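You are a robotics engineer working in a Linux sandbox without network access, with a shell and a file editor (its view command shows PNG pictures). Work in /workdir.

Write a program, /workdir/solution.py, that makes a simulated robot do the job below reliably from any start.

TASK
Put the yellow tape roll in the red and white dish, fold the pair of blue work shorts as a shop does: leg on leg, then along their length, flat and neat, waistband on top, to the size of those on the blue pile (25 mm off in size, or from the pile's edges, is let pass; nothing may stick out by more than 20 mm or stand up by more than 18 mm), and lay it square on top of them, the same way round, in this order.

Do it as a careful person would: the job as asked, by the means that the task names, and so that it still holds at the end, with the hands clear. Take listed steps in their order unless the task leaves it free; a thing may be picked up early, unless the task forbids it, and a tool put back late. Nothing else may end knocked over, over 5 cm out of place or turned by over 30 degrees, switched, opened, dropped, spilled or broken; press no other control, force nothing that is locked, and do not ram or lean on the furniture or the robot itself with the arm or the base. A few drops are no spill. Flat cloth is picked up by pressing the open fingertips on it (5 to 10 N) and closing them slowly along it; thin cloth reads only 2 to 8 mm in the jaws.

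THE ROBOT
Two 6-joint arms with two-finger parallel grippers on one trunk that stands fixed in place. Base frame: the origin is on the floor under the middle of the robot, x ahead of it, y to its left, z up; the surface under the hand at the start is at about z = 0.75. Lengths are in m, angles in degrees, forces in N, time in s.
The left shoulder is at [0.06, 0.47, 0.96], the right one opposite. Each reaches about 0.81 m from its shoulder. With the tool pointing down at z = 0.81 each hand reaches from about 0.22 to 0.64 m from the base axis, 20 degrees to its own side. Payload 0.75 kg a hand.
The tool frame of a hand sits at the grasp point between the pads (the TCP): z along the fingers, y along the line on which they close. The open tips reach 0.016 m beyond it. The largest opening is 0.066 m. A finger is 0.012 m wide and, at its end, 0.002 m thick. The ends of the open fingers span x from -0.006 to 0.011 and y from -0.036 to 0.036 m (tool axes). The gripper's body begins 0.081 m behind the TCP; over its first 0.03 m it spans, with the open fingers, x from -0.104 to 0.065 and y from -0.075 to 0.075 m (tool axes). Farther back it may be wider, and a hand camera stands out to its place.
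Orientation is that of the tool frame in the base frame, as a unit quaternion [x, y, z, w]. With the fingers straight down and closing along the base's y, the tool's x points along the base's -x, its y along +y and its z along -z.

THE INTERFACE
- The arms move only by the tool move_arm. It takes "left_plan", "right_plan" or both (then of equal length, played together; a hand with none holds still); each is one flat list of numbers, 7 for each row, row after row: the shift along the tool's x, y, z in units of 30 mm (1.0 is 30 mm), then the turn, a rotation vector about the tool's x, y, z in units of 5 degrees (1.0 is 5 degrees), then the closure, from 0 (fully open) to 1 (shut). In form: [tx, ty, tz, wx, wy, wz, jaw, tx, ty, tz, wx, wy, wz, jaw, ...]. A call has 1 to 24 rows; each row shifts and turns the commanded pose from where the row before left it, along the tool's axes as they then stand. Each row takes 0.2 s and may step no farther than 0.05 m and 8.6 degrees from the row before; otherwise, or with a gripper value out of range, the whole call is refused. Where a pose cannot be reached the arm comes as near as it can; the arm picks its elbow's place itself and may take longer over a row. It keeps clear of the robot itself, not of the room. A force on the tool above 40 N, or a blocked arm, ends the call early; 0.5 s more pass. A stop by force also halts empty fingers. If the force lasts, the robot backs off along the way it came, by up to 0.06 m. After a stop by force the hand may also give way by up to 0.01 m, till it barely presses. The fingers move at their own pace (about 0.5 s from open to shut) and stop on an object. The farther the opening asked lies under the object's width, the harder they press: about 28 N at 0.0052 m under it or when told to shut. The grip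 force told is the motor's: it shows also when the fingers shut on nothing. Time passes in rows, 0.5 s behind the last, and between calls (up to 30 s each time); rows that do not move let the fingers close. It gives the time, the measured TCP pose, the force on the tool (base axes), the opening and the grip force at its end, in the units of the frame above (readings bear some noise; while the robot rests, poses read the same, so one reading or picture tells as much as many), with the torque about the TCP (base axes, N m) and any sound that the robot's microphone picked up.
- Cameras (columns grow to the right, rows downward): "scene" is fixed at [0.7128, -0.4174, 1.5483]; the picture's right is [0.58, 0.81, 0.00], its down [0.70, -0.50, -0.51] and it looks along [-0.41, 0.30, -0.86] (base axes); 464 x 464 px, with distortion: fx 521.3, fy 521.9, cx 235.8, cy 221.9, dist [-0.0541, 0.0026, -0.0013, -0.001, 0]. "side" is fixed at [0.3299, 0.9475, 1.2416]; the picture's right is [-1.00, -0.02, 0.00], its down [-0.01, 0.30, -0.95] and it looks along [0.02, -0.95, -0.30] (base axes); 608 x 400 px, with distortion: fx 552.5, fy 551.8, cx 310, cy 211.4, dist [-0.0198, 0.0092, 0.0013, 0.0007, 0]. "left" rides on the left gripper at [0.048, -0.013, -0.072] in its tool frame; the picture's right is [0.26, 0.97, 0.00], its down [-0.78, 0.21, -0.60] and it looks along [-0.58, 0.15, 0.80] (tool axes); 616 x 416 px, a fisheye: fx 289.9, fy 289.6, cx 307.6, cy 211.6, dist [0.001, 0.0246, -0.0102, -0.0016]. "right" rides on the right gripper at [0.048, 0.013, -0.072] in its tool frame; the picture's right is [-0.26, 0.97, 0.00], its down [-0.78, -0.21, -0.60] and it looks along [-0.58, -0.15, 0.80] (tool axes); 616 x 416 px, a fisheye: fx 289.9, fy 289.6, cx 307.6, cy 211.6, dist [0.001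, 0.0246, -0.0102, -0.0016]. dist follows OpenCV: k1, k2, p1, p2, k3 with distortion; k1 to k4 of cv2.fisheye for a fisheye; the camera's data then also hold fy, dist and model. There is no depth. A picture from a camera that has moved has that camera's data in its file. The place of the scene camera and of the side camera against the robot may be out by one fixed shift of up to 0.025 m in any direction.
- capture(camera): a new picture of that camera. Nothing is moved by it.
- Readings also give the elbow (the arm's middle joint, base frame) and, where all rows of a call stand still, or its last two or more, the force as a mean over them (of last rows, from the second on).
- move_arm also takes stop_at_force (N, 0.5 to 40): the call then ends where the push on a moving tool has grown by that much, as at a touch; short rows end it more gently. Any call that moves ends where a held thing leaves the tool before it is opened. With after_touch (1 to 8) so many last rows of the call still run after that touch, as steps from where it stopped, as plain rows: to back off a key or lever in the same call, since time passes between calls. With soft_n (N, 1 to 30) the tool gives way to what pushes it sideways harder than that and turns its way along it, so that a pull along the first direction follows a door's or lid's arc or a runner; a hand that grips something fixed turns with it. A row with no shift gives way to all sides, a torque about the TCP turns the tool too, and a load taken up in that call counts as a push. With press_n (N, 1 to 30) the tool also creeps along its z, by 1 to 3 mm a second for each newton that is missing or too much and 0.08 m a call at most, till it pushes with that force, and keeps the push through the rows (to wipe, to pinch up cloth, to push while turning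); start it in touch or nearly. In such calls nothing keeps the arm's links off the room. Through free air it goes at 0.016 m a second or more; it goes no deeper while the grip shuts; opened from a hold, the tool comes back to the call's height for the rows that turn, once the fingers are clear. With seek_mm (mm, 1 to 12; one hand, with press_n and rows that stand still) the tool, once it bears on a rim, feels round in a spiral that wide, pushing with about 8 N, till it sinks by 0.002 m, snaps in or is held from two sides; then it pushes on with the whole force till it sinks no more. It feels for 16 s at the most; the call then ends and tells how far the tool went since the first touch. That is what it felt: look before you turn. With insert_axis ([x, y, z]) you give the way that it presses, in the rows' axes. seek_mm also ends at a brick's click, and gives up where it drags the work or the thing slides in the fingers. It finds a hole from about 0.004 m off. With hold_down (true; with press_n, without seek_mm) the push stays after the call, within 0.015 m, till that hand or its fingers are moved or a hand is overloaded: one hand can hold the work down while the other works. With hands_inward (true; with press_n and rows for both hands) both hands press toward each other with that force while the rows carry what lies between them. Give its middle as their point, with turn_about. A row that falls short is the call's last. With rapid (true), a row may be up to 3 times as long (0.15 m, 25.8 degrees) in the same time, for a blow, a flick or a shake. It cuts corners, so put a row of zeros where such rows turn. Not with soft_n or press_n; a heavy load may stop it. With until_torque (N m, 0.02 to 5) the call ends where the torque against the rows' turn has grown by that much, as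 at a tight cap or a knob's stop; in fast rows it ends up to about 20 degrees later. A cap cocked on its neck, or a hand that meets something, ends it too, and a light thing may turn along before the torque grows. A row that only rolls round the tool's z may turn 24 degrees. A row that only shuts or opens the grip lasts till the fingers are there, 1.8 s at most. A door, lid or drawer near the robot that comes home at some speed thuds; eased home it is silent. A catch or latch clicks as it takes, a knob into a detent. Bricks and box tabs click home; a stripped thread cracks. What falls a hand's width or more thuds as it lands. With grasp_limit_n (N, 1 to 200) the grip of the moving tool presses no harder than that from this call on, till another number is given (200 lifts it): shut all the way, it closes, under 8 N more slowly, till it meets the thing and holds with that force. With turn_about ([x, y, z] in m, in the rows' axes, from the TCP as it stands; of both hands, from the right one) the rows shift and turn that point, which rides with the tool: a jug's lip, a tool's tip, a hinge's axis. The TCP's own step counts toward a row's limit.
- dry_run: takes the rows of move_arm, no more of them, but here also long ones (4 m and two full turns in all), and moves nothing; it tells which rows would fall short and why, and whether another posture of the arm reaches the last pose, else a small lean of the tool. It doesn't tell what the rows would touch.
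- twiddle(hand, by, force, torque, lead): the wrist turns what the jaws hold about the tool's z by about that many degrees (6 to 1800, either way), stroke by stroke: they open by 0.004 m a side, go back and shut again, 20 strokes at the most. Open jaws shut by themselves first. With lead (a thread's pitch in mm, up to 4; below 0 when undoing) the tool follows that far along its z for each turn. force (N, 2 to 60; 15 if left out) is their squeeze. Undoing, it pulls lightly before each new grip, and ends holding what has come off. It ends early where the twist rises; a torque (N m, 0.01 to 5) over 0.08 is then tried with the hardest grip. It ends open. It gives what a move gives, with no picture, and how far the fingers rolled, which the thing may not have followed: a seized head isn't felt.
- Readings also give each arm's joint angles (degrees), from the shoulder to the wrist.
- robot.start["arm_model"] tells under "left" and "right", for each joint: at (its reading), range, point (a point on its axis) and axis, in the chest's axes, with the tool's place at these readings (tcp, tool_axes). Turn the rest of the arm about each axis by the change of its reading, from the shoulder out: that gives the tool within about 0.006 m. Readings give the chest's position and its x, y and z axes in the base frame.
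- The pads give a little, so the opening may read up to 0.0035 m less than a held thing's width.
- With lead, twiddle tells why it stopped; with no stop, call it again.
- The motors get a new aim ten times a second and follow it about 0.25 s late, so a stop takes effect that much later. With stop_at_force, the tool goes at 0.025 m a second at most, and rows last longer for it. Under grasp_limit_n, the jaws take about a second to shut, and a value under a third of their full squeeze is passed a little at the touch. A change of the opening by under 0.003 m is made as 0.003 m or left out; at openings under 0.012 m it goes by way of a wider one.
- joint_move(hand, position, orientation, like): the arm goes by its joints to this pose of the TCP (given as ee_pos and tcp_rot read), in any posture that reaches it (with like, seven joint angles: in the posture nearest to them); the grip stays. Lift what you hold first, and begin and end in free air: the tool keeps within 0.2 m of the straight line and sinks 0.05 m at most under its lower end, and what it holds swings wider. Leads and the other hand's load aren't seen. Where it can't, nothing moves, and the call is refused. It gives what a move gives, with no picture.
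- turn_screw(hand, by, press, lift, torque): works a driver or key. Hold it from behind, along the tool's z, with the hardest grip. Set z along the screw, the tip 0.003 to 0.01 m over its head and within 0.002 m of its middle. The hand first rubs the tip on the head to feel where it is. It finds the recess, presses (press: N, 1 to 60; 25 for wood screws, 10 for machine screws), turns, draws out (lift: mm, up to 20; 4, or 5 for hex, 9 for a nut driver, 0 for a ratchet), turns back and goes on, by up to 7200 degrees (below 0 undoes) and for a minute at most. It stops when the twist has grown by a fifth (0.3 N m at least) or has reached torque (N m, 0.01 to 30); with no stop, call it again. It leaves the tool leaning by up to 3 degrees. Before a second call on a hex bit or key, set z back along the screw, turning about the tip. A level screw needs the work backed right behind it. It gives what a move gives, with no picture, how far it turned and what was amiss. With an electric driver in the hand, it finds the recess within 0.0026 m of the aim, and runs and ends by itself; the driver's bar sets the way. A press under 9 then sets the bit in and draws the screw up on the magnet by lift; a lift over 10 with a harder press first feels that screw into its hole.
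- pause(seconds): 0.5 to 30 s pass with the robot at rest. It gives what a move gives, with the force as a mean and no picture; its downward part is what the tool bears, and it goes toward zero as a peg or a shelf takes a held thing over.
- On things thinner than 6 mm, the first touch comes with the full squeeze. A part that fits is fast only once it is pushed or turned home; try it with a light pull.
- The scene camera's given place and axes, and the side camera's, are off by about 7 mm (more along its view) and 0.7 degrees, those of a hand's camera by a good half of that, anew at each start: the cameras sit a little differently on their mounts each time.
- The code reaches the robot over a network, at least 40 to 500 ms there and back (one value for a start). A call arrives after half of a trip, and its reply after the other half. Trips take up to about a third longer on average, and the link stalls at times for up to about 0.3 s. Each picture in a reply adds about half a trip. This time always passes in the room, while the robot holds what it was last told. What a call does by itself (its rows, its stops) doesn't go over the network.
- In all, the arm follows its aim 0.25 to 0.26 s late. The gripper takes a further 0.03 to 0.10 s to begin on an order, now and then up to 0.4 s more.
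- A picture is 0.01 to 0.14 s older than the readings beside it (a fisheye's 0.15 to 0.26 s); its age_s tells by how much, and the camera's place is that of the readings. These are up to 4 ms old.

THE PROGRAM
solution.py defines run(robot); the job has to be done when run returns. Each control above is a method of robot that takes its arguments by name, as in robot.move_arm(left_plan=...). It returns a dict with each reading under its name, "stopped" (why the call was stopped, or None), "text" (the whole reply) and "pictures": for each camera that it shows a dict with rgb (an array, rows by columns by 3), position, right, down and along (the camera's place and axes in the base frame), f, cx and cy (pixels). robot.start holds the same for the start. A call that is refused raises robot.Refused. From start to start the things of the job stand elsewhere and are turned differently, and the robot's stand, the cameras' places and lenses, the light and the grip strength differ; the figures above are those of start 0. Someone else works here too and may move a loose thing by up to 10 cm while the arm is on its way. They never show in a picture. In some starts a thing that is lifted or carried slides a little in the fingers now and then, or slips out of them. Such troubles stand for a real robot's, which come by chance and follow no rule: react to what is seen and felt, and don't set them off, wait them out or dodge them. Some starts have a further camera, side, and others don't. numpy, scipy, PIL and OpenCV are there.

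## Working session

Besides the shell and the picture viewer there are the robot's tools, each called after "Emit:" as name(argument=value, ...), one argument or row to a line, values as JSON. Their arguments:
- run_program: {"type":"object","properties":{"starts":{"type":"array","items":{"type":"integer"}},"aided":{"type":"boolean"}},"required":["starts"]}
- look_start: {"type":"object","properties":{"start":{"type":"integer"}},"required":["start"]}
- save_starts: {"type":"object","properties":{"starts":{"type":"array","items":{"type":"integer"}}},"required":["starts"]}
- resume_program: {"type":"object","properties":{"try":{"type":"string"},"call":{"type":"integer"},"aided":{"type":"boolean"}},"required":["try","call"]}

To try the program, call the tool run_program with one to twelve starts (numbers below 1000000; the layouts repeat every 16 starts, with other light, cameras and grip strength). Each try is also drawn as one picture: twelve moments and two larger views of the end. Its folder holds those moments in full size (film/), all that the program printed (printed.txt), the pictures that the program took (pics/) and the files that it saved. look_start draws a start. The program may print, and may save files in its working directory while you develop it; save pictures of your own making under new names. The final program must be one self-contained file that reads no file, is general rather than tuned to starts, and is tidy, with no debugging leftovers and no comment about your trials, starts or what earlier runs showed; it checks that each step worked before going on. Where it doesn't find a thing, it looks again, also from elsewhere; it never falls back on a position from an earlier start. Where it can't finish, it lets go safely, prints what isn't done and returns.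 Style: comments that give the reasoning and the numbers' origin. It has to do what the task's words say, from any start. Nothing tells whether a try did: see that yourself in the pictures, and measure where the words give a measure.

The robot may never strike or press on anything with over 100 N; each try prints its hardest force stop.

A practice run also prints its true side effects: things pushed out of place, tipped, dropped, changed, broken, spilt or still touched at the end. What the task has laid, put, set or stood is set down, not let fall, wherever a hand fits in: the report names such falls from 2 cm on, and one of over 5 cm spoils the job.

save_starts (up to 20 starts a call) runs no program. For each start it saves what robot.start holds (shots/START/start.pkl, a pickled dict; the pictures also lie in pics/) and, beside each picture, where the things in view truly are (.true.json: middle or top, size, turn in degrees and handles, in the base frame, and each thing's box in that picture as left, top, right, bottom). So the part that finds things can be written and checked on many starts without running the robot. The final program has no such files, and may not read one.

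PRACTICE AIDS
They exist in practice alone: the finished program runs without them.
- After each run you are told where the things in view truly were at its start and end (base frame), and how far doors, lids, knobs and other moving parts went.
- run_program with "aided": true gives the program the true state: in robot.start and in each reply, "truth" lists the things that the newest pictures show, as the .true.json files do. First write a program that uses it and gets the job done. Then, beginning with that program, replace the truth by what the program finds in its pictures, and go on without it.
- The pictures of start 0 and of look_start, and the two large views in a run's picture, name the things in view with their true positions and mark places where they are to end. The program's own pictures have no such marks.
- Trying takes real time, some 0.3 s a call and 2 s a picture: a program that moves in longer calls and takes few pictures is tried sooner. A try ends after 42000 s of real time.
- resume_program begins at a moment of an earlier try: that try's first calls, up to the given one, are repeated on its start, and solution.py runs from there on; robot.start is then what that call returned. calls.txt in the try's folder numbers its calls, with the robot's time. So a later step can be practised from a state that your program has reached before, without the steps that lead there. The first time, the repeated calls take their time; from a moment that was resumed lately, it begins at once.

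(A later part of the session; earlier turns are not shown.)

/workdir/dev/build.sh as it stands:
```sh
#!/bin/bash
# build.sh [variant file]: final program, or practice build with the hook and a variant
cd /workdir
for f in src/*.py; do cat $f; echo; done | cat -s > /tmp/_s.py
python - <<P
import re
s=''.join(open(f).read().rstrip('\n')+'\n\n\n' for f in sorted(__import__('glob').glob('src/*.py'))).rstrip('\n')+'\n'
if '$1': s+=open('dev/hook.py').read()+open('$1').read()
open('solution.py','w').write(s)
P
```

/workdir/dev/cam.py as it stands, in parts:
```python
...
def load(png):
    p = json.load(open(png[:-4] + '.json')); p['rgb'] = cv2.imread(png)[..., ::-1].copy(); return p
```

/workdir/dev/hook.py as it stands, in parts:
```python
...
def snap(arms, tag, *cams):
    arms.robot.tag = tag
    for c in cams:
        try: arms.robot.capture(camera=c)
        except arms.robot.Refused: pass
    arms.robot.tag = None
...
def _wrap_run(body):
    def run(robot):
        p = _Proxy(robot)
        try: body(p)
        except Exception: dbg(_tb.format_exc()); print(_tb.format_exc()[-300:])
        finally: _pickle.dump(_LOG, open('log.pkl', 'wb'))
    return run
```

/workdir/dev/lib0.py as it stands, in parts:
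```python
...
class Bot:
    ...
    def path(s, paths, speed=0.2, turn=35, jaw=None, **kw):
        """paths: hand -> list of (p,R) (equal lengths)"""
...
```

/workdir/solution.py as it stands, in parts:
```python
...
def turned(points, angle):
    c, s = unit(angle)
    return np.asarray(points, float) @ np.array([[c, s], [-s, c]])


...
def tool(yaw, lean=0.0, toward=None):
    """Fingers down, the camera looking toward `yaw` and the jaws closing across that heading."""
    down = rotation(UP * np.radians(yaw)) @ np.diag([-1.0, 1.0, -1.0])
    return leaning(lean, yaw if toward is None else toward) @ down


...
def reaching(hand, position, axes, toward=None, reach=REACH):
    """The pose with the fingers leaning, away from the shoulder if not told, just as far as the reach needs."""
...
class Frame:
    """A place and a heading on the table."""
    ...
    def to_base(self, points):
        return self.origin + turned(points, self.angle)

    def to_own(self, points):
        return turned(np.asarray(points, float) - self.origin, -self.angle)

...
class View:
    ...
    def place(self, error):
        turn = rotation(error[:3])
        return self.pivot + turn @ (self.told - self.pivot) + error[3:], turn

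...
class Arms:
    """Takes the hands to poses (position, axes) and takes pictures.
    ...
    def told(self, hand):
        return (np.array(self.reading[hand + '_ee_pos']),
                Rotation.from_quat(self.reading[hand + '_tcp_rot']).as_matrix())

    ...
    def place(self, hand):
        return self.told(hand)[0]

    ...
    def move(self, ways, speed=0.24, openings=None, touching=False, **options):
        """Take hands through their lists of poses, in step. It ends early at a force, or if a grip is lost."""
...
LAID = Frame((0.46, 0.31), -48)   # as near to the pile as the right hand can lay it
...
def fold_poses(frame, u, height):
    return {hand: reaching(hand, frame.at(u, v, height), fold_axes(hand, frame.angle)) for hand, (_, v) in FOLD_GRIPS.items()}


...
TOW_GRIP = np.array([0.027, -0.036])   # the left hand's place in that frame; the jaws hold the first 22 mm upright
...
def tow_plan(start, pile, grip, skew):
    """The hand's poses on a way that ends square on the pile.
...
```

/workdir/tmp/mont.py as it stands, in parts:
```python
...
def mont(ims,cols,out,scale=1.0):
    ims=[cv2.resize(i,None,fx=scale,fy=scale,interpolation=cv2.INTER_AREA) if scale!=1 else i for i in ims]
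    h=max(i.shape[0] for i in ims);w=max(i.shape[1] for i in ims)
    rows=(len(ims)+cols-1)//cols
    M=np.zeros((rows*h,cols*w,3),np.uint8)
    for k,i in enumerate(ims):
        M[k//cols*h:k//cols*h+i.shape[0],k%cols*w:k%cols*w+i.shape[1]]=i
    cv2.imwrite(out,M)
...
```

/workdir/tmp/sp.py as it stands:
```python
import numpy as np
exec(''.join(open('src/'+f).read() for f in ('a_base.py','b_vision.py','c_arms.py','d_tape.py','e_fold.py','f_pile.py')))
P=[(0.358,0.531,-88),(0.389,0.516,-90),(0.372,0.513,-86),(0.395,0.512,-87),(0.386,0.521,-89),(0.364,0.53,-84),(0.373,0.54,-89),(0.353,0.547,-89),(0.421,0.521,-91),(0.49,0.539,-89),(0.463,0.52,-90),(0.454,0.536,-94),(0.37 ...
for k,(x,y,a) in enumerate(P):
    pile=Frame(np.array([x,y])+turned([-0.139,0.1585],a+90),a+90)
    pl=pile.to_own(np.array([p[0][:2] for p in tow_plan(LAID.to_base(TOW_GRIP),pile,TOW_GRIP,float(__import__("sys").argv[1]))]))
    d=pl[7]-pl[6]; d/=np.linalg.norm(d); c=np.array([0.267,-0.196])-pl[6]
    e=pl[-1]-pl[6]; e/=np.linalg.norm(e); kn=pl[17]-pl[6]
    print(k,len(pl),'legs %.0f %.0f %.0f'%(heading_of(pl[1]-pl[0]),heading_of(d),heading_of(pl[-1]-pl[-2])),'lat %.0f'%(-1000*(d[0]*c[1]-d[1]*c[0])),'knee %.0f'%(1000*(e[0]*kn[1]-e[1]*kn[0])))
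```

```bash
cd /workdir; cat src/b_vision.py; cat dev/off.py; cat dev/mock.py
```

```text
# ---------------------------------------------------------------- pictures

# A hull round one finger in the tool's axes, with y counted outward from its pad.
FINGER = np.array([(-0.006, 0, TIP), (0.011, 0, TIP), (-0.006, 0.003, TIP), (0.011, 0.003, TIP),
                   (0.022, 0, -0.05), (-0.028, 0, -0.055), (-0.028, 0.025, -0.05),
                   (0.022, 0.028, -0.035), (0.03, 0.032, -0.075), (-0.028, 0, -0.081)])


class View:
    """One picture. The camera truly stands turned about `pivot` and shifted from where it is told.

    `error` holds that turn (a rotation vector in the base's axes) and the shift, `doubt` the
    standard deviation of each of the six numbers.
    """

    def __init__(self, camera, picture, error, doubt, hand_pose=None, opening=OPEN):
        self.camera = camera
        self.told = np.array(picture['position'], float)
        self.axes = np.array([picture['right'], picture['down'], picture['along']], float)
        self.lens = np.array([[picture['f'], 0, picture['cx']],
                              [0, picture.get('fy', picture['f']), picture['cy']], [0, 0, 1]], float)
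        self.fisheye = picture.get('model') == 'fisheye'
        self.distortion = np.array(picture.get('dist', np.zeros(5)), float)
        self.pivot = self.told if hand_pose is None else hand_pose[0]
        self.error = np.array(error, float)
        self.doubt = np.array(doubt, float)
        self.rgb = cv2.GaussianBlur(np.asarray(picture['rgb'], np.float32), (0, 0), 0.8)
        self.clear = np.ones(self.rgb.shape[:2], np.uint8)
        if hand_pose is not None:
            self.hide_fingers(hand_pose, opening)
        red, green, blue = np.moveaxis(self.rgb, 2, 0)
        # Ratios don't change with the light: the cloth has about +0.15, the wood -0.15 to -0.35
        # and the grey robot about 0. Only the tape has far more green than its red and blue.
        self.blueness = (blue - red) / (blue + red + 12)
        self.yellowness = (2 * green - red - blue) / (red + 10)
        self.cloth = (self.blueness > 0.06) & (blue - red > 7) & (green > red) & (green < 1.05 * blue)

    def hide_fingers(self, hand_pose, opening):
        position, axes = hand_pose
        hidden = np.zeros_like(self.clear)
        share = np.linspace(0, 1, 9)[:, None, None, None]   # the fisheye bends the hull's edges
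        for side in (-1, 1):
            hull = (FINGER + [0, opening / 2, 0]) * [1, side, 1]
            points = (hull[:, None] * share + hull[None] * (1 - share)).reshape(-1, 3)
            pixels = self.pixels(position + points @ axes.T - self.told)
            cv2.fillConvexPoly(hidden, cv2.convexHull(pixels.astype(np.int32)), 1)
        rows, columns = np.indices(hidden.shape)
        in_circle = np.hypot(columns - self.lens[0, 2], rows - self.lens[1, 2]) < 1.03 * self.lens[0, 0]
        self.clear = ((cv2.dilate(hidden, np.ones((17, 17), np.uint8)) == 0) & in_circle).astype(np.uint8)

    def pixels(self, directions):
        """Where directions, in the base's axes as they are told, fall in the picture."""
        x, y, z = np.moveaxis(directions @ self.axes.T, -1, 0)
        k = self.distortion
        if self.fisheye:
            radius = np.hypot(x, y) + 1e-12
            angle = np.minimum(np.arctan2(radius, z), 1.5)
            scale = angle * np.polyval([k[3], k[2], k[1], k[0], 1], angle ** 2) / radius
            x, y = x * scale, y * scale
        else:
            x, y = x / np.maximum(z, 1e-3), y / np.maximum(z, 1e-3)
            r2 = np.minimum(x * x + y * y, 2)
            scale = np.polyval([k[4], k[1], k[0], 1], r2)
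            x, y = (x * scale + 2 * k[2] * x * y + k[3] * (r2 + 2 * x * x),
                    y * scale + k[2] * (r2 + 2 * y * y) + 2 * k[3] * x * y)
        return np.stack([x, y], -1) * np.diag(self.lens)[:2] + self.lens[:2, 2]

    def directions(self, pixels):
        undistort = cv2.fisheye.undistortPoints if self.fisheye else cv2.undistortPoints
        flat = undistort(np.asarray(pixels, float).reshape(-1, 1, 2), self.lens, self.distortion).reshape(-1, 2)
        rays = np.c_[flat, np.ones(len(flat))] @ self.axes
        return rays / np.linalg.norm(rays, axis=1)[:, None]

    def place(self, error):
        turn = rotation(error[:3])
        return self.pivot + turn @ (self.told - self.pivot) + error[3:], turn

    def on_plane(self, directions, height, error):
        centre, turn = self.place(error)
        rays = directions @ turn.T
        return centre[:2] + rays[:, :2] * ((height - centre[2]) / np.minimum(rays[:, 2], -0.05))[:, None]

    def sample(self, image, pixels):
        """Values of an image at pixels (any shape of at least two axes); 0 outside the picture."""
        pixels = np.asarray(pixels, np.float32)
        grid = pixels if pixels.ndim == 3 else pixels[:, None]
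        values = cv2.remap(image.astype(np.float32), grid[..., 0], grid[..., 1], cv2.INTER_LINEAR)
        return values if pixels.ndim == 3 else values[:, 0]

    def plane_pixels(self, xs, ys, height):
        """Where a grid on a level plane (rows along x, columns along y) falls in the picture."""
        centre, turn = self.place(self.error)
        x, y = np.meshgrid(xs, ys, indexing='ij')
        return self.pixels((np.stack([x, y, np.full_like(x, height)], -1) - centre) @ turn)

    def edges(self):
        """Directions to where cloth borders on wood, and to points just inside those."""
        mask = cv2.morphologyEx(self.cloth.astype(np.uint8), cv2.MORPH_OPEN, np.ones((3, 3), np.uint8))
        contours, _ = cv2.findContours(mask, cv2.RETR_LIST, cv2.CHAIN_APPROX_NONE)
        border = [contour[::3, 0] for contour in contours if len(contour) > 60]
        if not border:
            return np.zeros((0, 3)), np.zeros((0, 3))
        border = np.concatenate(border).astype(np.float32)
        soft = cv2.GaussianBlur(mask.astype(np.float32), (0, 0), 2.5)
        out = -np.c_[self.sample(cv2.Sobel(soft, -1, 1, 0), border), self.sample(cv2.Sobel(soft, -1, 0, 1), border)]
        out /= np.linalg.norm(out, axis=1)[:, None] + 1e-6
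        # Wood is warmer and brighter in red than the cloth, even in its shadow; the arms are darker.
        red_out, red_in = (self.sample(self.rgb[..., 0], border + step * out) for step in (6, -3))
        wood = (self.sample(self.blueness, border + 6 * out) < -0.07) & (red_out > np.maximum(60, 1.05 * red_in))
        seen = np.minimum(self.sample(self.clear, border), self.sample(self.clear, border + 7 * out)) > 0.99
        edge = self.directions(border + 0.5 * out)
        # Rays flatter than 20 degrees are too coarse, and they reach the room beyond the table.
        keep = wood & seen & (edge[:, 2] < -0.34)
        return edge[keep], self.directions(border - 2 * out)[keep]


def mount_error(view, hand_pose, opening):
    """How far a hand's camera sits from its told place, in the tool's axes; None if that isn't clear.

    It is up to 8 mm off, and the two fingertips are marks at known places that show it.
    """
    position, axes = hand_pose
    rows, columns = np.indices(view.clear.shape)
    pixels, light = np.stack([columns, rows], -1), view.rgb.max(2)
    corners, found = [], []
    for side in (-1, 1):
        # The fingertip's corner on the camera's side, and a point farther up the finger.
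        corners.append(position + axes @ [0.008, side * (opening / 2 + 0.001), TIP] - view.told)
        tip, shank = view.pixels(corners[-1] + np.array([(0, 0, 0), (-0.005, side * 0.0125, -0.03)]) @ axes.T)
        near = np.linalg.norm(pixels - tip, axis=2) < 32
        finger = np.percentile(light[np.linalg.norm(pixels - shank, axis=2) < 20], 70)
        dark = near & (light < finger + 0.35 * (np.percentile(light[near], 75) - finger))
        count, labels, sizes, _ = cv2.connectedComponentsWithStats(dark.astype(np.uint8))
        if count < 2:
            return None
        points = pixels[labels == 1 + sizes[1:, cv2.CC_STAT_AREA].argmax()]
        ahead = points @ (tip - shank) / np.linalg.norm(tip - shank)
        found.append(points[ahead > ahead.max() - 1.5].mean(0))
    fit = least_squares(lambda shift: np.ravel(view.pixels(corners - axes @ shift) - found), np.zeros(3), x_scale=0.001)
    return fit.x if np.abs(fit.fun).max() < 2.5 and np.abs(fit.x).max() < 0.012 else None


class Border:
    """The cloth's edge points of one view, for fitting a shape to them."""

    def __init__(self, view, shape):
        self.view = view
        self.rays, inside = view.edges()
        bottom, top = shape.heights
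        points = view.on_plane(self.rays, bottom, view.error)
        # A step in the picture is drawn out along the line of sight; undoing that gives the normal.
        sight = points - view.place(view.error)[0][:2]
        distance = np.linalg.norm(sight, axis=1)[:, None] + 1e-9
        step = points - view.on_plane(inside, bottom, view.error)
        step -= sight / distance * ((step * sight / distance).sum(1) * (1 - self.rays[:, 2] ** 2))[:, None]
        self.normals = step / (np.linalg.norm(step, axis=1)[:, None] + 1e-9)
        # Against the table a near side shows its foot and a far side its top.
        self.heights = np.where((self.normals * sight).sum(1) < 0, bottom, top)
        # Cloth lies within some 2 mm of its outline, and a pixel covers more from far and flat.
        self.noise = 0.002 + 0.003 * (view.told[2] - TABLE) / self.rays[:, 2] ** 2

    def points(self, error=None):
        return self.view.on_plane(self.rays, self.heights, self.view.error if error is None else error)


def search_shape(views, shape, guess, reach, swing):
    """The frame within `reach` and `swing` of the guess at which most edge points lie on the shape."""
    borders = [Border(view, shape) for view in views]
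    points = np.concatenate([border.points() for border in borders])
    normals = np.concatenate([border.normals for border in borders])
    middle = shape.corners.mean(0)
    size = np.linalg.norm(shape.corners - middle, axis=1).max()
    centre = guess.to_base(middle)
    near = np.flatnonzero(np.linalg.norm(points - centre, axis=1) < size + 1.5 * reach)
    near = near[::max(1, len(near) // 120)]
    step = reach / 5
    best_score, best = 0.0, guess
    if not len(near):
        return best
    shifts = step * np.stack(np.meshgrid(range(-5, 6), range(-5, 6)), -1).reshape(-1, 2)
    for angle in guess.angle + np.linspace(-swing, swing, 9):
        own = turned(points[near] - centre - shifts[:, None], -angle) + middle
        _, distance = shape.nearest(own.reshape(-1, 2), np.tile(turned(normals[near], -angle), (len(shifts), 1)))
        scores = np.maximum(0, 1 - distance.reshape(len(shifts), -1) / (1.5 * step)).sum(1)
        if scores.max() > best_score:
            best_score = scores.max()
            best = Frame(centre + shifts[scores.argmax()] - turned(middle, angle), angle)
    return best


def fit_shape(views, shape, guess, slack=(0.05, 20.0), first=0.03):
    """Fit the shape's frame and each view's error to the edge points; give the frame and the length seen.

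    A known flat shape fixes a camera's tilt and its place against the shape, and two cameras a
    known way apart fix the heading too. `slack` is how far the frame may be from the guess, and
    `first` how far off the outline a point may be and still count at the beginning.
    """
    borders = [Border(view, shape) for view in views]
    prior = np.concatenate([guess.origin, [guess.angle]] + [view.error for view in views])
    doubt = np.concatenate([[slack[0], slack[0], slack[1]]] + [view.doubt for view in views])
    x = prior.copy()

    def own_points(x, i):
        return Frame(x, x[2]).to_own(borders[i].points(x[3 + 6 * i:9 + 6 * i]))

    for scale in np.geomspace(first, 0.004, 16):
        matrix, vector = np.eye(len(x)), (prior - x) / doubt
        for i, border in enumerate(borders):
            points = own_points(x, i)
            side, distance = shape.nearest(points, turned(border.normals, -x[2]))
            normals = shape.normals[side]
            miss = ((points - shape.corners[side]) * normals).sum(1)
            # Neighbouring points err together, so four of them count as one.
            weight = 0.25 / border.noise ** 2 / (1 + (distance / np.maximum(scale, border.noise)) ** 2) ** 3
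            slopes = np.zeros((len(points), len(x)))
            for j in [0, 1, 2, *range(3 + 6 * i, 9 + 6 * i)]:
                nudged = x.copy()
                nudged[j] += 1e-3 * doubt[j]
                slopes[:, j] = ((own_points(nudged, i) - points) * normals).sum(1) / 1e-3
            matrix += slopes.T @ (slopes * weight[:, None])
            vector -= slopes.T @ (weight * miss)
        x += np.linalg.solve(matrix, vector) * doubt
    left_in_doubt = np.sqrt(np.diag(np.linalg.inv(matrix))) * doubt
    matched = []
    for i, (view, border) in enumerate(zip(views, borders)):
        view.error, view.doubt = x[3 + 6 * i:9 + 6 * i], left_in_doubt[3 + 6 * i:9 + 6 * i]
        points = own_points(x, i)
        matched.append(points[shape.nearest(points, turned(border.normals, -x[2]))[1] < 0.012])
    return Frame(x, x[2]), shape.coverage(np.concatenate(matched))


def find_circle(view, height, steps, near, reach, hidden=False):
    """The middle of a round thing within `reach` of `near`, or None.

    Each step is an image, two radii and the least by which the image is higher at the first radius
    than at the second. All have to hold on most of the 24 spokes that are in sight.
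    """
    cell, margin = 0.002, 40
    span = np.arange(-int(reach / cell) - margin, int(reach / cell) + margin + 1) * cell
    pixels = view.plane_pixels(near[0] + span, near[1] + span, height)
    seen = view.sample(np.where(hidden, 0, view.clear), pixels) > 0.99

    def on_spokes(array, radius):
        starts = [np.round(radius * unit(angle) / cell).astype(int) + margin for angle in range(0, 360, 15)]
        size = len(span) - 2 * margin
        return np.array([array[row:row + size, column:column + size] for row, column in starts])

    valid, agreeing, score = True, True, 0
    for image, high, low, least in steps:
        flat = cv2.GaussianBlur(view.sample(image, pixels), (0, 0), 0.8)
        contrast = (on_spokes(flat, high) - on_spokes(flat, low)) / least
        valid = valid & on_spokes(seen, high) & on_spokes(seen, low)
        agreeing = agreeing & (contrast > 1)
        score = score + np.clip(contrast, -1, 8)
    count, agreeing = valid.sum(0), (agreeing & valid).sum(0)
    score = (score * valid).sum(0) / np.sqrt(np.maximum(count, 1)) * (agreeing >= np.maximum(7, 0.6 * count))
    if score.max() <= 0:
        return None
    row, column = np.unravel_index(score.argmax(), score.shape)
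    return np.array([near[0] + span[row + margin], near[1] + span[column + margin]])


def find_tape(view, near, reach):
    """A yellow ring, less yellow both inside and outside."""
    inner, outer = TAPE_RADII
    steps = [(view.yellowness, inner + 0.004, inner - 0.004, 0.04), (view.yellowness, outer - 0.004, outer + 0.005, 0.04)]
    return find_circle(view, TABLE + TAPE_HEIGHT + 0.003, steps, near, reach)


def find_dish(view, near, reach):
    """A disc that is whiter than the wood round it, inside a thin red rim. The roll may hide part of it."""
    red, green, _ = np.moveaxis(view.rgb, 2, 0)
    redness = (red - green) / (red + green + 12)
    white = np.where(view.cloth | (view.rgb.sum(2) < 200), -0.3, view.blueness)
    steps = [(white, DISH_RADIUS - 0.011, DISH_RADIUS + 0.005, 0.03), (redness, DISH_RADIUS, DISH_RADIUS - 0.008, 0.012)]
    roll = cv2.dilate((view.yellowness > 0.15).astype(np.uint8), np.ones((7, 7), np.uint8)) > 0
    return find_circle(view, DISH_RIM, steps, near, reach, roll)
"""offline helpers: load the program's vision on logged pictures"""
import sys,pickle,glob,json,numpy as np,cv2,time
exec(open('/workdir/src/a_base.py').read()+open('/workdir/src/b_vision.py').read())
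np.set_printoptions(precision=1,suppress=True,linewidth=200)
def log(run,s): return pickle.load(open(f'/workdir/runs/{int(run):03d}_start{s}/log.pkl','rb'))
def starts(run): return sorted(int(d.split('start')[1]) for d in glob.glob(f'/workdir/runs/{int(run):03d}_start*'))
def entry(L,cam,tag): return [e for e in L if e[0]==f'cap {cam} {tag}'][-1]
def view(L,cam,tag,error=np.zeros(6),sd=4.0):
    r=entry(L,cam,tag)[1]; st=r['state']
    if cam in HANDS: return View(cam,r['pictures'][cam],error,[np.radians(sd)]*3+[0.004]*3,(np.array(st[cam+'_ee_pos']),Rotation.from_quat(st[cam+'_tcp_rot']).as_matrix()),st[cam+'_gripper_width'])
    return View(cam,r['pictures'][cam],error,[np.radians(0.8)]*3+[0.015]*3)
def truths(L,name): return [o for e in L for o in e[1].get('truth',[]) if o['name']==name]
def pile_truth(L):
    o=max(truths(L,'folded pair of blue work shorts'),key=lambda o:o['centre'][2]); a=o['yaw_deg' if 'yaw_deg' in o else [k for k in o if 'turn' in k or 'yaw' in k][0]]+90
    return Frame(np.array(o['centre'][:2])+turned([-0.139,0.1585],a),a)
"""kinematic stand-in: catches exceptions, refused rows, unreachable poses and body clashes before a slow try"""
import sys, pickle, json, os, importlib.util, numpy as np
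from scipy.spatial.transform import Rotation as Rot
SH = {'left': np.array([0.06, 0.47, 0.96]), 'right': np.array([0.06, -0.47, 0.96])}
def joints(h, p, R):
    w = p - 0.2 * R[:, 2] - SH[h]; d = np.linalg.norm(w); az = np.arctan2(w[1], w[0]); r = np.hypot(w[0], w[1])
    if d > 0.605: return d, None
    a = np.arccos(np.clip((0.306**2 + d * d - 0.09) / (2 * 0.306 * d), -1, 1)); el = np.arctan2(w[2], r) + a
    e = 0.306 * np.array([np.cos(el) * np.cos(az), np.cos(el) * np.sin(az), np.sin(el)])
    f = (w - e) / 0.3; side = np.array([-np.sin(az), np.cos(az), 0]); z = R[:, 2]
    pitch = np.degrees(np.arccos(np.clip(f @ z, -1, 1))); ax = np.cross(f, z); ax /= np.linalg.norm(ax) + 1e-9
    r4 = np.degrees(np.arctan2(np.cross(side, ax) @ f, side @ ax)); r6 = np.degrees(np.arctan2(np.cross(ax, R[:, 1]) @ z, ax @ R[:, 1]))
    return d, (np.degrees(az), 90 - np.degrees(el), r4, pitch, r6)
BODY = np.array([[x, y, z] for x, ys, z in ((-0.104, 0.02, -0.081), (-0.02, 0.075, -0.081), (0.03, 0.075, -0.081), (0.065, 0.04, -0.081), (0.065, 0.04, -0.11), (0.03, 0.075, -0.11), (-0.03, 0.075, -0.11), (0.03, 0.04, -0.2), (-0.03, 0.04, -0.2)) for y in (-ys, ys)])
PILES = [(0.358,0.531,-88),(0.389,0.516,-90),(0.372,0.513,-86),(0.395,0.512,-87),(0.386,0.521,-89),(0.364,0.53,-84),(0.373,0.54,-89),(0.353,0.547,-89),(0.421,0.521,-91),(0.49,0.539,-89),(0.463,0.52,-90),(0.454,0.536,-94)]
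W = {}; SKIP = ('send', 'path', 'go', 'go2', 'fix', 'still', 'press', 'pinch', 'move', 'settle', 'grip', 'shut', 'move_arm')
class Refused(Exception): pass
class Mock:
    Refused = Refused
    def __init__(s, k):
        s.start = pickle.load(open(f'/workdir/shots/{k}/start.pkl', 'rb')); s.r = {a: b for a, b in s.start.items() if a not in ('pictures', 'arm_model')}
        T = {}
        for f in sorted(os.listdir(f'/workdir/shots/{k}/pics')):
            if f.endswith('true.json'):
                for o in json.load(open(f'/workdir/shots/{k}/pics/' + f))['things']: T[o['name']] = o
        s.T = list(T.values()); s.start['truth'] = s.T; s.n = 0; s.k = k; s.tape = np.array(T['yellow tape roll']['centre'][:2]); s.dish = np.array(T['red and white dish']['centre'][:2])
        s.P = {h: (np.array(s.r[h + '_ee_pos']), Rot.from_quat(s.r[h + '_tcp_rot']).as_matrix()) for h in SH}
    def move_arm(s, left_plan=None, right_plan=None, **kw):
        s.n += 1; plans = {h: np.array(p).reshape(-1, 7) for h, p in (('left', left_plan), ('right', right_plan)) if p is not None}
        ns = {len(p) for p in plans.values()}; assert len(ns) == 1 and 1 <= max(ns) <= 24, ns
        warn = {}
        for i in range(max(ns)):
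            for h, rows in plans.items():
                row = rows[i]; p, R = s.P[h]; k = 3 if kw.get('rapid') else 1
                assert np.linalg.norm(row[:3]) * 0.03 <= 0.05 * k and 0 <= row[6] <= 1, row
                assert np.linalg.norm(row[3:6]) * 5 <= (24 if np.abs(row[:5]).max() < 1e-9 else 8.6 * k), row
                p = p + R @ row[:3] * 0.03; R = R @ Rot.from_rotvec(np.radians(row[3:6] * 5)).as_matrix(); s.P[h] = (p, R)
                d, q = joints(h, p, R)
                if d > 0.597: warn[h + ' reach'] = max(warn.get(h + ' reach', 0), round(d, 3))
                if q and q[3] > 124: warn[h + ' pitch'] = round(q[3])
                if q and q[3] < 8: warn[h + ' singular'] = round(q[3])
                if q and abs(q[4]) > 168: warn[h + ' roll'] = round(q[4])
                B = p + BODY @ R.T
                if ((B[:, 0] < 0.185) & (B[:, 2] < 0.838)).any() or (p[0] < 0.19 and p[2] < 0.85): warn[h + ' platform'] = np.round(p, 3)
                if (B[:, 2] < 0.765).any(): warn[h + ' table'] = np.round(p, 3)
                st_ = [f.name for f in __import__('traceback').extract_stack()]
                s.r[h + '_gripper_width'] = max(0.066 * (1 - row[6]), 0.013 if 'put_tape_in_dish' in st_ else 0.006); s.r[h + '_grip_force'] = 28 if row[6] > 0.95 else 0; s.r['stopped'] = None
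                if 'set_tape_down' in st_ and row[6] < 0.9: s.tape = s.dish
            Bs = [s.P[h][0] + BODY @ s.P[h][1].T for h in SH]
            dd = np.linalg.norm(Bs[0][:, None] - Bs[1][None], axis=2).min()
            if dd < 0.05: warn['hands'] = round(dd, 3)
            s.r['t'] += 0.2
        s.r['t'] += 0.7
        st = [f for f in __import__('traceback').extract_stack() if 'solution' in f.filename and f.name not in SKIP]
        for k, v in warn.items(): W.setdefault(('%s:%d' % (st[-1].name, st[-1].lineno), k), {})[s.k] = v
        for h in SH: s.r[h + '_ee_pos'] = np.round(s.P[h][0], 4).tolist(); s.r[h + '_tcp_rot'] = Rot.from_matrix(s.P[h][1]).as_quat().tolist()
        return dict(s.r, pictures={})
    def pause(s, seconds): s.r['t'] += seconds; return dict(s.r)
    def capture(s, camera):
        s.n += 1
        if camera not in s.start['pictures']: raise Refused()
        if os.environ.get('HOOK'): exec(open(os.environ['HOOK']).read(), {'s': s, 'np': np})
        return dict(truth=s.T, pictures={camera: s.start['pictures'][camera]}, stopped=None)
if __name__ == '__main__':
    os.makedirs('/tmp/mock', exist_ok=True); os.chdir('/tmp/mock')
    sp = importlib.util.spec_from_file_location('solution', '/workdir/solution.py'); m = importlib.util.module_from_spec(sp); sp.loader.exec_module(m)
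    for k in sys.argv[1:]:
        r = Mock(int(k))
        m.mount_error = lambda *a: None; m.find_tape = lambda *a, **k: r.tape; m.find_dish = lambda *a, **k: r.dish
        def search(views, shape, guess, *a):
            if shape is m.SHORTS: return m.Frame((0.223, 0.02), 0)
            if shape is m.PILE:
                cx, cy, yaw = PILES[int(k) % 12]; return m.Frame(np.array([cx, cy]) + m.turned([-0.139, 0.1585], yaw + 90), yaw + 90)
            return guess
        m.search_shape = search; m.fit_shape = lambda views, shape, guess, *a, **k: (guess, 2.0)
        if os.environ.get('PATCH'): exec(open(os.environ['PATCH']).read())
        m.run(r); print(k, round(r.r['t']), end='s; ')
    print()
    for k, v in W.items(): print(*k, 'starts', list(v), 'e.g.', str(list(v.values())[0]))
```

```bash
cd /workdir; cat > dev/g8.py <<'E'

def _true_pile():
    o = _T['folded pair of blue work shorts']; a = o['yaw'] + 90
    return Frame(np.array(o['centre'][:2]) + turned([-0.139, 0.1585], a), a)
def _body(robot):
    robot.start = dict(robot.start, pictures={})
    arms = Arms(robot); arms.strength = 26
    # the twist that the run had allowed for, from the pose that it was holding
    want = fold_poses(LAID, 0, 0.795)['left'][1]
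    tw = Rotation.from_matrix(want @ arms.told('left')[1].T).as_rotvec()
    arms.twists['left'] = [(arms.place('left'), tw, np.radians([0.7] * 3))]
    arms.opening['left'] = 0.0; arms.lead['left'] = -1.0
    arms.move({'right': [reaching('right', (0.62, -0.02, 0.9), tool(105, 25))]})
    snap(arms, 'before', 'right', 'left')
    pile = _true_pile(); print('twist', np.degrees(tw), 'pile', pile.origin, pile.angle)
    def see(k, *cams):
        snap(arms, 'tow%d' % k, *cams); p = _true_pile()
        o = _T.get('pair of blue work shorts')
        mid = lambda f: f.to_base((0.139, -0.1585))
        print(k, np.round(1000 * pile.to_own(arms.place('left')[:2])), round(arms.place('left')[2], 3), 'pile moved', np.round(1000 * (mid(p) - mid(pile))), round(p.angle - pile.angle, 1),
              np.round(1000 * pile.to_own([q[:2] for q in o['own_corners'] + [o['neck']]])).astype(int).tolist(), o['top_z'])
    VARIANT(arms, pile, see)
def _base(arms, pile, see):
    poses = tow_plan(arms.place('left')[:2], pile, TOW_GRIP, 0.0)
    arms.move({'left': poses[:7]}, speed=0.15)
    arms.move({'left': poses[7:13]}, speed=0.15); see(12, 'left', 'right')
    arms.move({'left': poses[13:-1]}, speed=0.15); see(19, 'left', 'right')
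VARIANT = _base
run = _wrap_run(_body)
E
dev/build.sh dev/g8.py; python3 -c "import ast;ast.parse(open('solution.py').read())"; python3 - <<'E'
import pickle,glob,json
L=pickle.load(open(glob.glob('/workdir/runs/034_start117/log.pkl')[0],'rb'))
print([o for o in L[-1][1]['truth'] if 'shorts' in o['name']])
E
```

```text
[{'name': 'pair of blue work shorts', 'centre': [0.345, 0.55, 0.79], 'corners': [[0.437, 0.377, 0.785], [0.473, 0.708, 0.785], [0.223, 0.67, 0.787], [0.224, 0.404, 0.796]], 'top_z': 0.808, 'own_corners': [[0.404, 0.365, 0.766], [0.437, 0.377, 0.785], [0.503, 0.523, 0.785], [0.494, 0.507, 0.793]], 'lies_open': 0.33, 'neck': [0.473, 0.701, 0.792]}, {'name': 'folded pair of blue work shorts', 'centre': [0.36, 0.533, 0.774], 'size': [0.317, 0.278, 0.016], 'yaw': -83.0, 'tilt': 0, 'foot_top_z': [0.766, 0.782]}, {'name': 'folded pair of blue work shorts', 'centre': [0.359, 0.523, 0.758], 'size': [0.317, 0.278, 0.016], 'yaw': -86.0, 'tilt': 0, 'foot_top_z': [0.75, 0.766]}]
```

Emit:
resume_program(
  try="035_start118",
  call=101,
  aided=true,
)

```text
start 118: the program ran to its end; ended at 155 s after 10 calls; force stops 0; side effects: work shorts is still touched; picture: runs/036_start118/film.png
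truly, at the start (base frame, m): yellow tape roll middle [0.515, -0.305, 0.759], turned -96.0 degrees; pocket dish top [0.28, -0.403, 0.758], turned -98.0 degrees; pair of blue work shorts middle [0.461, 0.02, 0.753], its own corners (two of the hem, then the upper outer ends) [[0.223, 0.337, 0.756], [0.223, -0.297, 0.756], [0.703, -0.178, 0.757], [0.702, 0.215, 0.761]], the middle of its top edge [0.703, 0.02, 0.752], 100% lying open; red and white dish middle [0.28, -0.403, 0.767], turned -98.0 degrees
truly, at the end (base frame, m): yellow tape roll middle [0.273, -0.41, 0.767], turned -99.0 degrees; pocket dish top [0.28, -0.403, 0.758], turned -98.0 degrees; pair of blue work shorts middle [0.369, 0.543, 0.793], its own corners (two of the hem, then the upper outer ends) [[0.418, 0.364, 0.773], [0.457, 0.391, 0.769], [0.52, 0.487, 0.784], [0.504, 0.466, 0.798]], the middle of its top edge [0.519, 0.657, 0.809], 30% lying open; folded pair of blue work shorts middle [0.373, 0.54, 0.774], turned -89.0 degrees
twist [-3.344 -1.572  0.545] pile [0.231 0.696] 1.0
12 [ 183. -154.] 0.92 pile moved [0. 0.] 0.0 [[184, -412], [255, -406], [343, -318], [326, -341], [381, -159]] 0.93
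19 [ 47. -56.] 0.832 pile moved [0. 0.] 0.0 [[181, -335], [220, -308], [285, -214], [269, -235], [287, -44]] 0.841
```

Emit:
resume_program(
  try="035_start125",
  call=99,
  aided=true,
)

```text
start 125: the program ran to its end; ended at 163 s after 10 calls; force stops 0; side effects: work shorts is still touched; picture: runs/037_start125/film.png
truly, at the start (base frame, m): yellow tape roll middle [0.482, -0.406, 0.759], turned -99.0 degrees; pocket dish top [0.315, -0.411, 0.758], turned -88.0 degrees; pair of blue work shorts middle [0.461, 0.02, 0.753], its own corners (two of the hem, then the upper outer ends) [[0.223, 0.337, 0.756], [0.223, -0.297, 0.756], [0.703, -0.178, 0.757], [0.702, 0.215, 0.761]], the middle of its top edge [0.703, 0.02, 0.752], 100% lying open; red and white dish middle [0.315, -0.411, 0.767], turned -88.0 degrees
truly, at the end (base frame, m): yellow tape roll middle [0.312, -0.411, 0.767], turned -88.0 degrees; pocket dish top [0.315, -0.411, 0.758], turned -88.0 degrees; pair of blue work shorts middle [0.383, 0.531, 0.793], its own corners (two of the hem, then the upper outer ends) [[0.437, 0.353, 0.779], [0.462, 0.371, 0.771], [0.532, 0.47, 0.785], [0.528, 0.465, 0.798]], the middle of its top edge [0.538, 0.656, 0.798], 30% lying open; folded pair of blue work shorts middle [0.385, 0.527, 0.774], turned -88.0 degrees
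twist [-0.715 -1.333 -0.554] pile [0.241 0.681] 2.0
12 [ 186. -149.] 0.919 pile moved [0. 0.] 0.0 [[188, -412], [236, -414], [337, -331], [334, -337], [386, -152]] 0.928
19 [ 48. -54.] 0.836 pile moved [0. 0.] 0.0 [[185, -334], [211, -317], [285, -221], [280, -225], [296, -35]] 0.845
```

```bash
cd /workdir; ls runs/036_start118/pics runs/037_start125/pics | tr '\n' ' '; cat runs/036_start118/dbg.txt | cut -c1-170; cat tmp/mont.py
```

```text
runs/036_start118/pics: 123_scene.json 123_scene.png 125_right.json 125_right.png 126_left.json 126_left.png 130_left.json 130_left.png 131_right.json 131_right.png 133_left.json 133_left.png 134_right.json 134_right.png  runs/037_start125/pics: 122_scene.json 122_scene.png 124_right.json 124_right.png 125_left.json 125_left.png 129_left.json 129_left.png 130_right.json 130_right.png 132_left.json 132_left.png 133_right.json 133_right.png   1 t=145.3(2198) _body:1328 move R n=8 p=[ 0.625 -0.022  0.914] d=[ 5 -2 14] F=[-19 -10   1] w=0.0660 g=0  
  2 cap right before corners [[0.317, 0.007, 0.752], [0.376, -0.018, 0.752], [0.492, 0.0, 0.753], [0.466, -0.007, 0.769]] top 0.816 neck [0.611, 0.119, 0.779] ext [[0.617
  3 cap left before corners [[0.317, 0.007, 0.752], [0.376, -0.018, 0.752], [0.492, 0.0, 0.753], [0.466, -0.007, 0.769]] top 0.816 neck [0.611, 0.119, 0.779] ext [[0.617,
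  4 t=149.4(2297) _base:1340 move L n=15 p=[0.541 0.478 0.908] d=[-2 -1  9] F=[-15   0  -3] w=0.0060 g=25  
  5 t=151.6(2343) _base:1341 move L n=8 p=[0.417 0.545 0.92 ] d=[ 4 -4  5] F=[12  1 -1] w=0.0060 g=24  
  6 cap left tow12 corners [[0.422, 0.287, 0.761], [0.493, 0.295, 0.754], [0.58, 0.384, 0.753], [0.563, 0.361, 0.766]] top 0.93 neck [0.615, 0.544, 0.772] ext [[0.614, 0.
  7 cap right tow12 corners [[0.422, 0.287, 0.761], [0.493, 0.295, 0.754], [0.58, 0.384, 0.753], [0.563, 0.361, 0.766]] top 0.93 neck [0.615, 0.544, 0.772] ext [[0.614, 0
  8 t=154.9(2427) _base:1342 move L n=11 p=[0.28  0.641 0.832] d=[ 6 -2 -1] F=[4 0 5] w=0.0060 g=24  
  9 cap left tow19 corners [[0.418, 0.364, 0.773], [0.457, 0.391, 0.769], [0.52, 0.487, 0.784], [0.504, 0.466, 0.798]] top 0.841 neck [0.519, 0.657, 0.809] ext [[0.521, 0
 10 cap right tow19 corners [[0.418, 0.364, 0.773], [0.457, 0.392, 0.769], [0.52, 0.487, 0.784], [0.504, 0.466, 0.798]] top 0.841 neck [0.519, 0.657, 0.809] ext [[0.521, 
import sys,cv2,numpy as np
def mont(ims,cols,out,scale=1.0):
    ims=[cv2.resize(i,None,fx=scale,fy=scale,interpolation=cv2.INTER_AREA) if scale!=1 else i for i in ims]
    h=max(i.shape[0] for i in ims);w=max(i.shape[1] for i in ims)
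    rows=(len(ims)+cols-1)//cols
    M=np.zeros((rows*h,cols*w,3),np.uint8)
    for k,i in enumerate(ims):
        M[k//cols*h:k//cols*h+i.shape[0],k%cols*w:k%cols*w+i.shape[1]]=i
    cv2.imwrite(out,M)
if __name__=='__main__':
    out=sys.argv[1];cols=int(sys.argv[2]);sc=float(sys.argv[3])
    mont([cv2.imread(f) for f in sys.argv[4:]],cols,out,sc)
```

```bash
cd /workdir; python3 - <<'E'
import sys; sys.path.insert(0,'tmp')
from mont import *
f=lambda p:cv2.rotate(cv2.imread(p),cv2.ROTATE_180)
a='runs/036_start118/pics/';b='runs/037_start125/pics/'
mont([f(a+'126_left.png'),f(a+'130_left.png'),f(a+'131_right.png'),f(b+'125_left.png'),f(b+'129_left.png'),f(b+'130_right.png')],3,'tmp/m.png',1.0)
E
```

```text
(no output)
```

View /workdir/tmp/m.png

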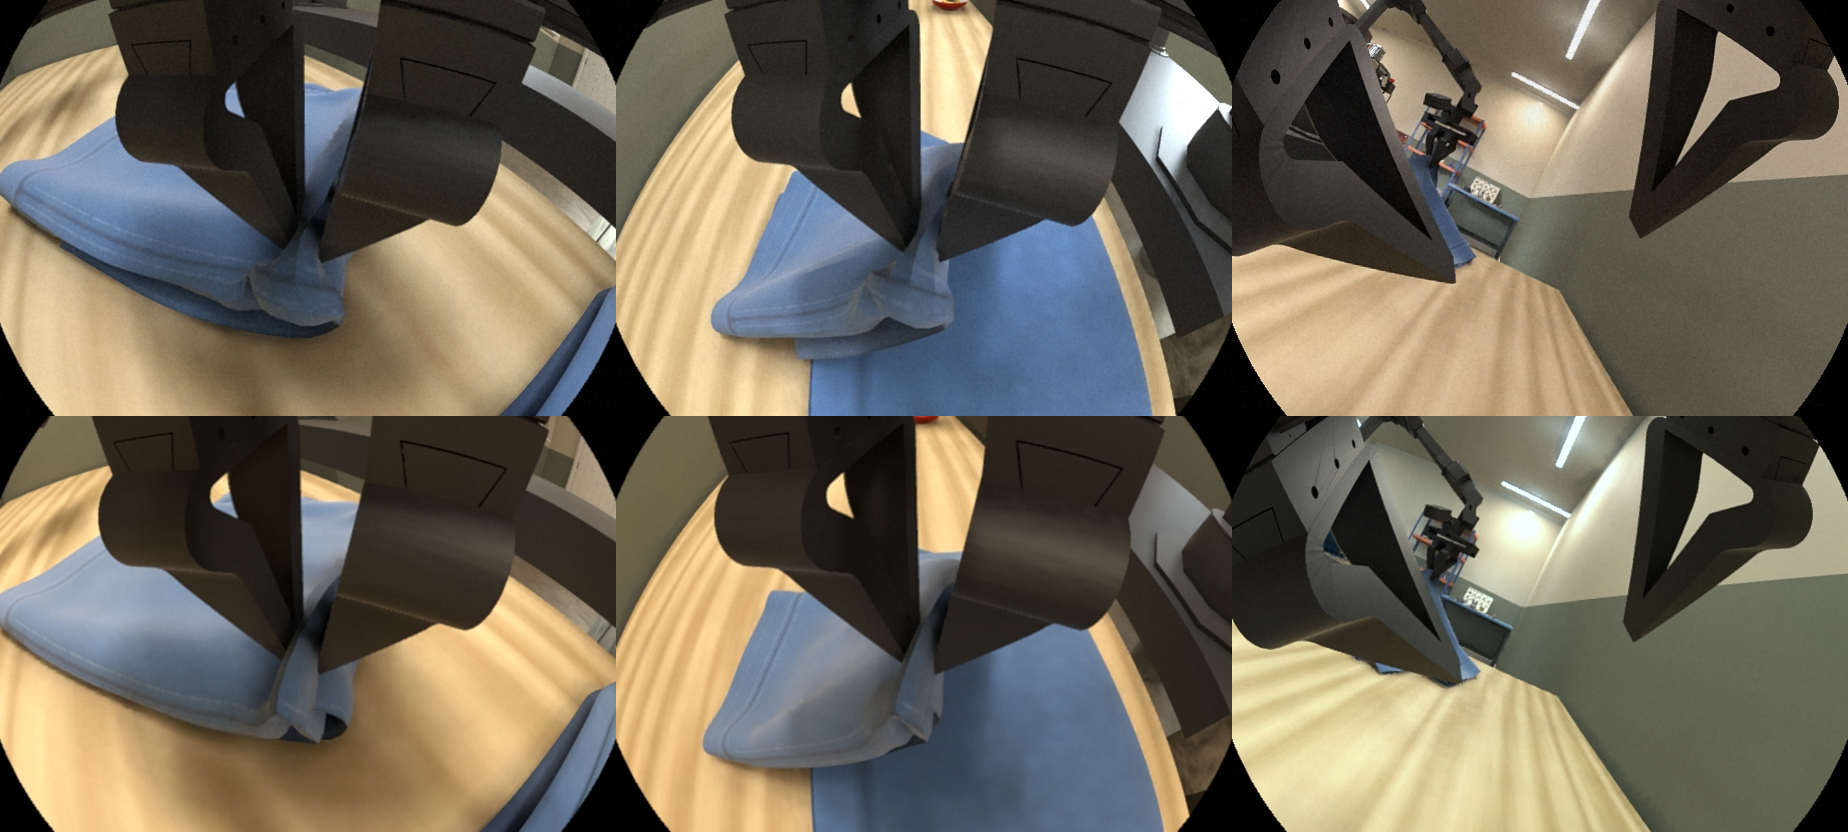

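```bash
cd /workdir; python3 - <<'E'
s=open('dev/g8.py').read()
s=s.replace("    arms.move({'right': [reaching('right', (0.62, -0.02, 0.9), tool(105, 25))]})\n    snap(arms, 'before', 'right', 'left')\n","    snap(arms, 'before', 'left')\n")
s=s.replace("VARIANT = _base\n","""def _whole(arms, pile, see):
    poses = tow_plan(arms.place('left')[:2], pile, TOW_GRIP, 0.0)
    arms.move({'left': poses[:7]}, speed=0.15)
    arms.move({'left': poses[7:-1]}, speed=0.15); see(19, 'left')
VARIANT = _whole
""")
open('dev/g8.py','w').write(s)
E
dev/build.sh dev/g8.py; python3 - <<'E'
import json,numpy as np,sys
sys.path.insert(0,'/workdir/dev')
from off import *
# where the real run's hand stood at the end of leg 2 (camera position), against the resumed one's
for a,b in (('035_start118/pics/124_left','036_start118/pics/133_left'),):
    for p in (a,b): print(p,json.load(open('/workdir/runs/'+p+'.json'))['position'],json.load(open('/workdir/runs/'+p+'.json'))['along'])
import glob
for p in sorted(glob.glob('/workdir/runs/035_start125/pics/*left.json'))[-2:-1]+['/workdir/runs/037_start125/pics/132_left.json']: print(p,json.load(open(p))['position'],json.load(open(p))['along'])
E
```

```text
035_start118/pics/124_left [0.2672, 0.6853, 0.9093] [0.1479, -0.5442, -0.8258]
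036_start118/pics/133_left [0.2657, 0.6855, 0.9065] [0.1662, -0.5376, -0.8266]
/workdir/runs/035_start125/pics/122_left.json [0.2715, 0.6737, 0.9068] [0.1831, -0.5768, -0.7961]
/workdir/runs/037_start125/pics/132_left.json [0.2754, 0.6759, 0.9079] [0.176, -0.5708, -0.802]
```

Emit:
resume_program(
  try="035_start118",
  call=101,
  aided=true,
)

```text
start 118: the program ran to its end; ended at 152 s after 4 calls; force stops 0; side effects: work shorts is still touched; picture: runs/038_start118/film.png
truly, at the start (base frame, m): yellow tape roll middle [0.515, -0.305, 0.759], turned -96.0 degrees; pocket dish top [0.28, -0.403, 0.758], turned -98.0 degrees; pair of blue work shorts middle [0.461, 0.02, 0.753], its own corners (two of the hem, then the upper outer ends) [[0.223, 0.337, 0.756], [0.223, -0.297, 0.756], [0.703, -0.178, 0.757], [0.702, 0.215, 0.761]], the middle of its top edge [0.703, 0.02, 0.752], 100% lying open; red and white dish middle [0.28, -0.403, 0.767], turned -98.0 degrees
truly, at the end (base frame, m): yellow tape roll middle [0.273, -0.41, 0.767], turned -99.0 degrees; pocket dish top [0.28, -0.403, 0.758], turned -98.0 degrees; pair of blue work shorts middle [0.371, 0.542, 0.793], its own corners (two of the hem, then the upper outer ends) [[0.416, 0.362, 0.77], [0.456, 0.39, 0.767], [0.521, 0.486, 0.782], [0.506, 0.465, 0.798]], the middle of its top edge [0.522, 0.656, 0.809], 30% lying open; folded pair of blue work shorts middle [0.372, 0.54, 0.774], turned -89.0 degrees; folded pair of blue work shorts middle [0.367, 0.533, 0.758], turned -92.0 degrees; red and white dish middle [0.28, -0.403, 0.767], turned -98.0 degrees
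twist [-3.344 -1.572  0.545] pile [0.231 0.696] 1.0
19 [ 51. -57.] 0.838 pile moved [-1.  0.] 0.0 [[179, -337], [220, -311], [287, -215], [271, -236], [290, -45]] 0.847
```

Emit:
resume_program(
  try="035_start125",
  call=99,
  aided=true,
)

```text
start 125: the program ran to its end; ended at 159 s after 4 calls; force stops 0; side effects: work shorts is still touched; picture: runs/039_start125/film.png
truly, at the start (base frame, m): yellow tape roll middle [0.482, -0.406, 0.759], turned -99.0 degrees; pocket dish top [0.315, -0.411, 0.758], turned -88.0 degrees; pair of blue work shorts middle [0.461, 0.02, 0.753], its own corners (two of the hem, then the upper outer ends) [[0.223, 0.337, 0.756], [0.223, -0.297, 0.756], [0.703, -0.178, 0.757], [0.702, 0.215, 0.761]], the middle of its top edge [0.703, 0.02, 0.752], 100% lying open; red and white dish middle [0.315, -0.411, 0.767], turned -88.0 degrees
truly, at the end (base frame, m): yellow tape roll middle [0.312, -0.411, 0.767], turned -88.0 degrees; pocket dish top [0.315, -0.411, 0.758], turned -88.0 degrees; pair of blue work shorts middle [0.386, 0.529, 0.793], its own corners (two of the hem, then the upper outer ends) [[0.441, 0.352, 0.776], [0.464, 0.37, 0.767], [0.536, 0.47, 0.782], [0.533, 0.465, 0.796]], the middle of its top edge [0.541, 0.656, 0.797], 30% lying open; folded pair of blue work shorts middle [0.385, 0.527, 0.774], turned -88.0 degrees; folded pair of blue work shorts middle [0.38, 0.521, 0.758], turned -91.0 degrees; red and white dish middle [0.315, -0.411, 0.767], turned -88.0 degrees
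twist [-0.715 -1.333 -0.554] pile [0.241 0.681] 2.0
19 [ 50. -57.] 0.837 pile moved [0. 0.] 0.0 [[189, -335], [213, -317], [288, -221], [285, -226], [299, -35]] 0.846
```

```bash
cd /workdir; cat tmp/top.py; python3 tmp/sp.py 0
```

```text
# top-down views of the last left picture in the true pile frame, with truth marks
import sys; sys.path.insert(0,'dev'); sys.path.insert(0,'tmp')
from off import *
from mont import mont
from tow3x import fr
def top(run,s,tag='check_pile',cam='left',z=0.79):
    L=log(run,s); P=[o for o in truths(L,'folded pair of blue work shorts') if o['centre'][2]>0.77]; p=fr(P[-1])
    tag=[e[0] for e in L if e[0].startswith('cap '+cam+' '+tag)][-1].split(' ',2)[2]; r=entry(L,cam,tag)[1]; v=view(L,cam,tag,np.r_[r['twist'][0],0,0,0]); 
    us=np.arange(0.34,-0.06,-0.001); vs=np.arange(0.05,-0.37,-0.001)
    U,V=np.meshgrid(us,vs,indexing='ij'); xy=p.to_base(np.stack([U,V],-1).reshape(-1,2)).reshape(*U.shape,2)
    c,t=v.place(v.error); px=v.pixels((np.dstack([xy,np.full(U.shape,z)])-c)@t).astype(np.float32)
    im=cv2.remap(np.asarray(r['pictures'][cam]['rgb'])[...,::-1].copy(),px[...,0],px[...,1],cv2.INTER_CUBIC)
    im=np.clip(255*(im/255.)**0.7*1.15,0,255).astype(np.uint8)
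    to=lambda q:(int((0.05-q[1])*1000),int((0.34-q[0])*1000))
    cv2.rectangle(im,to((0,0)),to((0.278,-0.317)),(0,255,255),1)
    o=[o for o in truths(L,'pair of blue work shorts')][-1]
    for q in o['corners']+o['own_corners']+[o['neck']]: cv2.circle(im,to(p.to_own(q[:2])),2,(0,0,255),-1)
    cv2.putText(im,'%d/%d'%(run,s),(3,14),0,0.5,(255,255,255),1)
    return im
if __name__=='__main__':
    mont([top(*map(int,a.split('/'))) for a in sys.argv[1:]],4,'tmp/m.png')
0 21 legs 67 152 125 lat 4 knee 26
1 21 legs 60 151 129 lat 3 knee 21
2 21 legs 60 151 130 lat 3 knee 20
3 21 legs 56 150 133 lat 2 knee 16
4 21 legs 61 151 130 lat 3 knee 20
5 21 legs 62 151 129 lat 3 knee 20
6 21 legs 66 152 126 lat 3 knee 25
7 21 legs 71 152 122 lat 4 knee 28
8 21 legs 55 150 133 lat 2 knee 16
9 21 legs 45 147 145 lat -1 knee 2
10 21 legs 47 148 141 lat 0 knee 6
11 21 legs 53 149 135 lat 2 knee 14
12 21 legs 63 151 127 lat 3 knee 23
13 21 legs 61 151 129 lat 3 knee 20
14 21 legs 40 145 151 lat -2 knee -5
15 21 legs 46 147 143 lat -0 knee 4
```

```bash
cd /workdir; python3 - <<'E'
s=open('dev/g8.py').read()
s=s.replace("VARIANT = _whole\n","""def _shifted(arms, pile, see):
    global ENTRY
    ENTRY = ENTRY + (0, SHIFT[int(pile.angle > 1.5)])
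    poses = tow_plan(arms.place('left')[:2], pile, TOW_GRIP, 0.0)
    arms.move({'left': poses[:7]}, speed=0.15)
    arms.move({'left': poses[7:14]}, speed=0.15); see(13, 'left')
    arms.move({'left': poses[14:-1]}, speed=0.15); see(19, 'left')
SHIFT = (-0.014, -0.022)
VARIANT = _shifted
""")
open('dev/g8.py','w').write(s)
E
dev/build.sh dev/g8.py; python3 -c "import ast;ast.parse(open('solution.py').read())"
```

```text
(no output)
```

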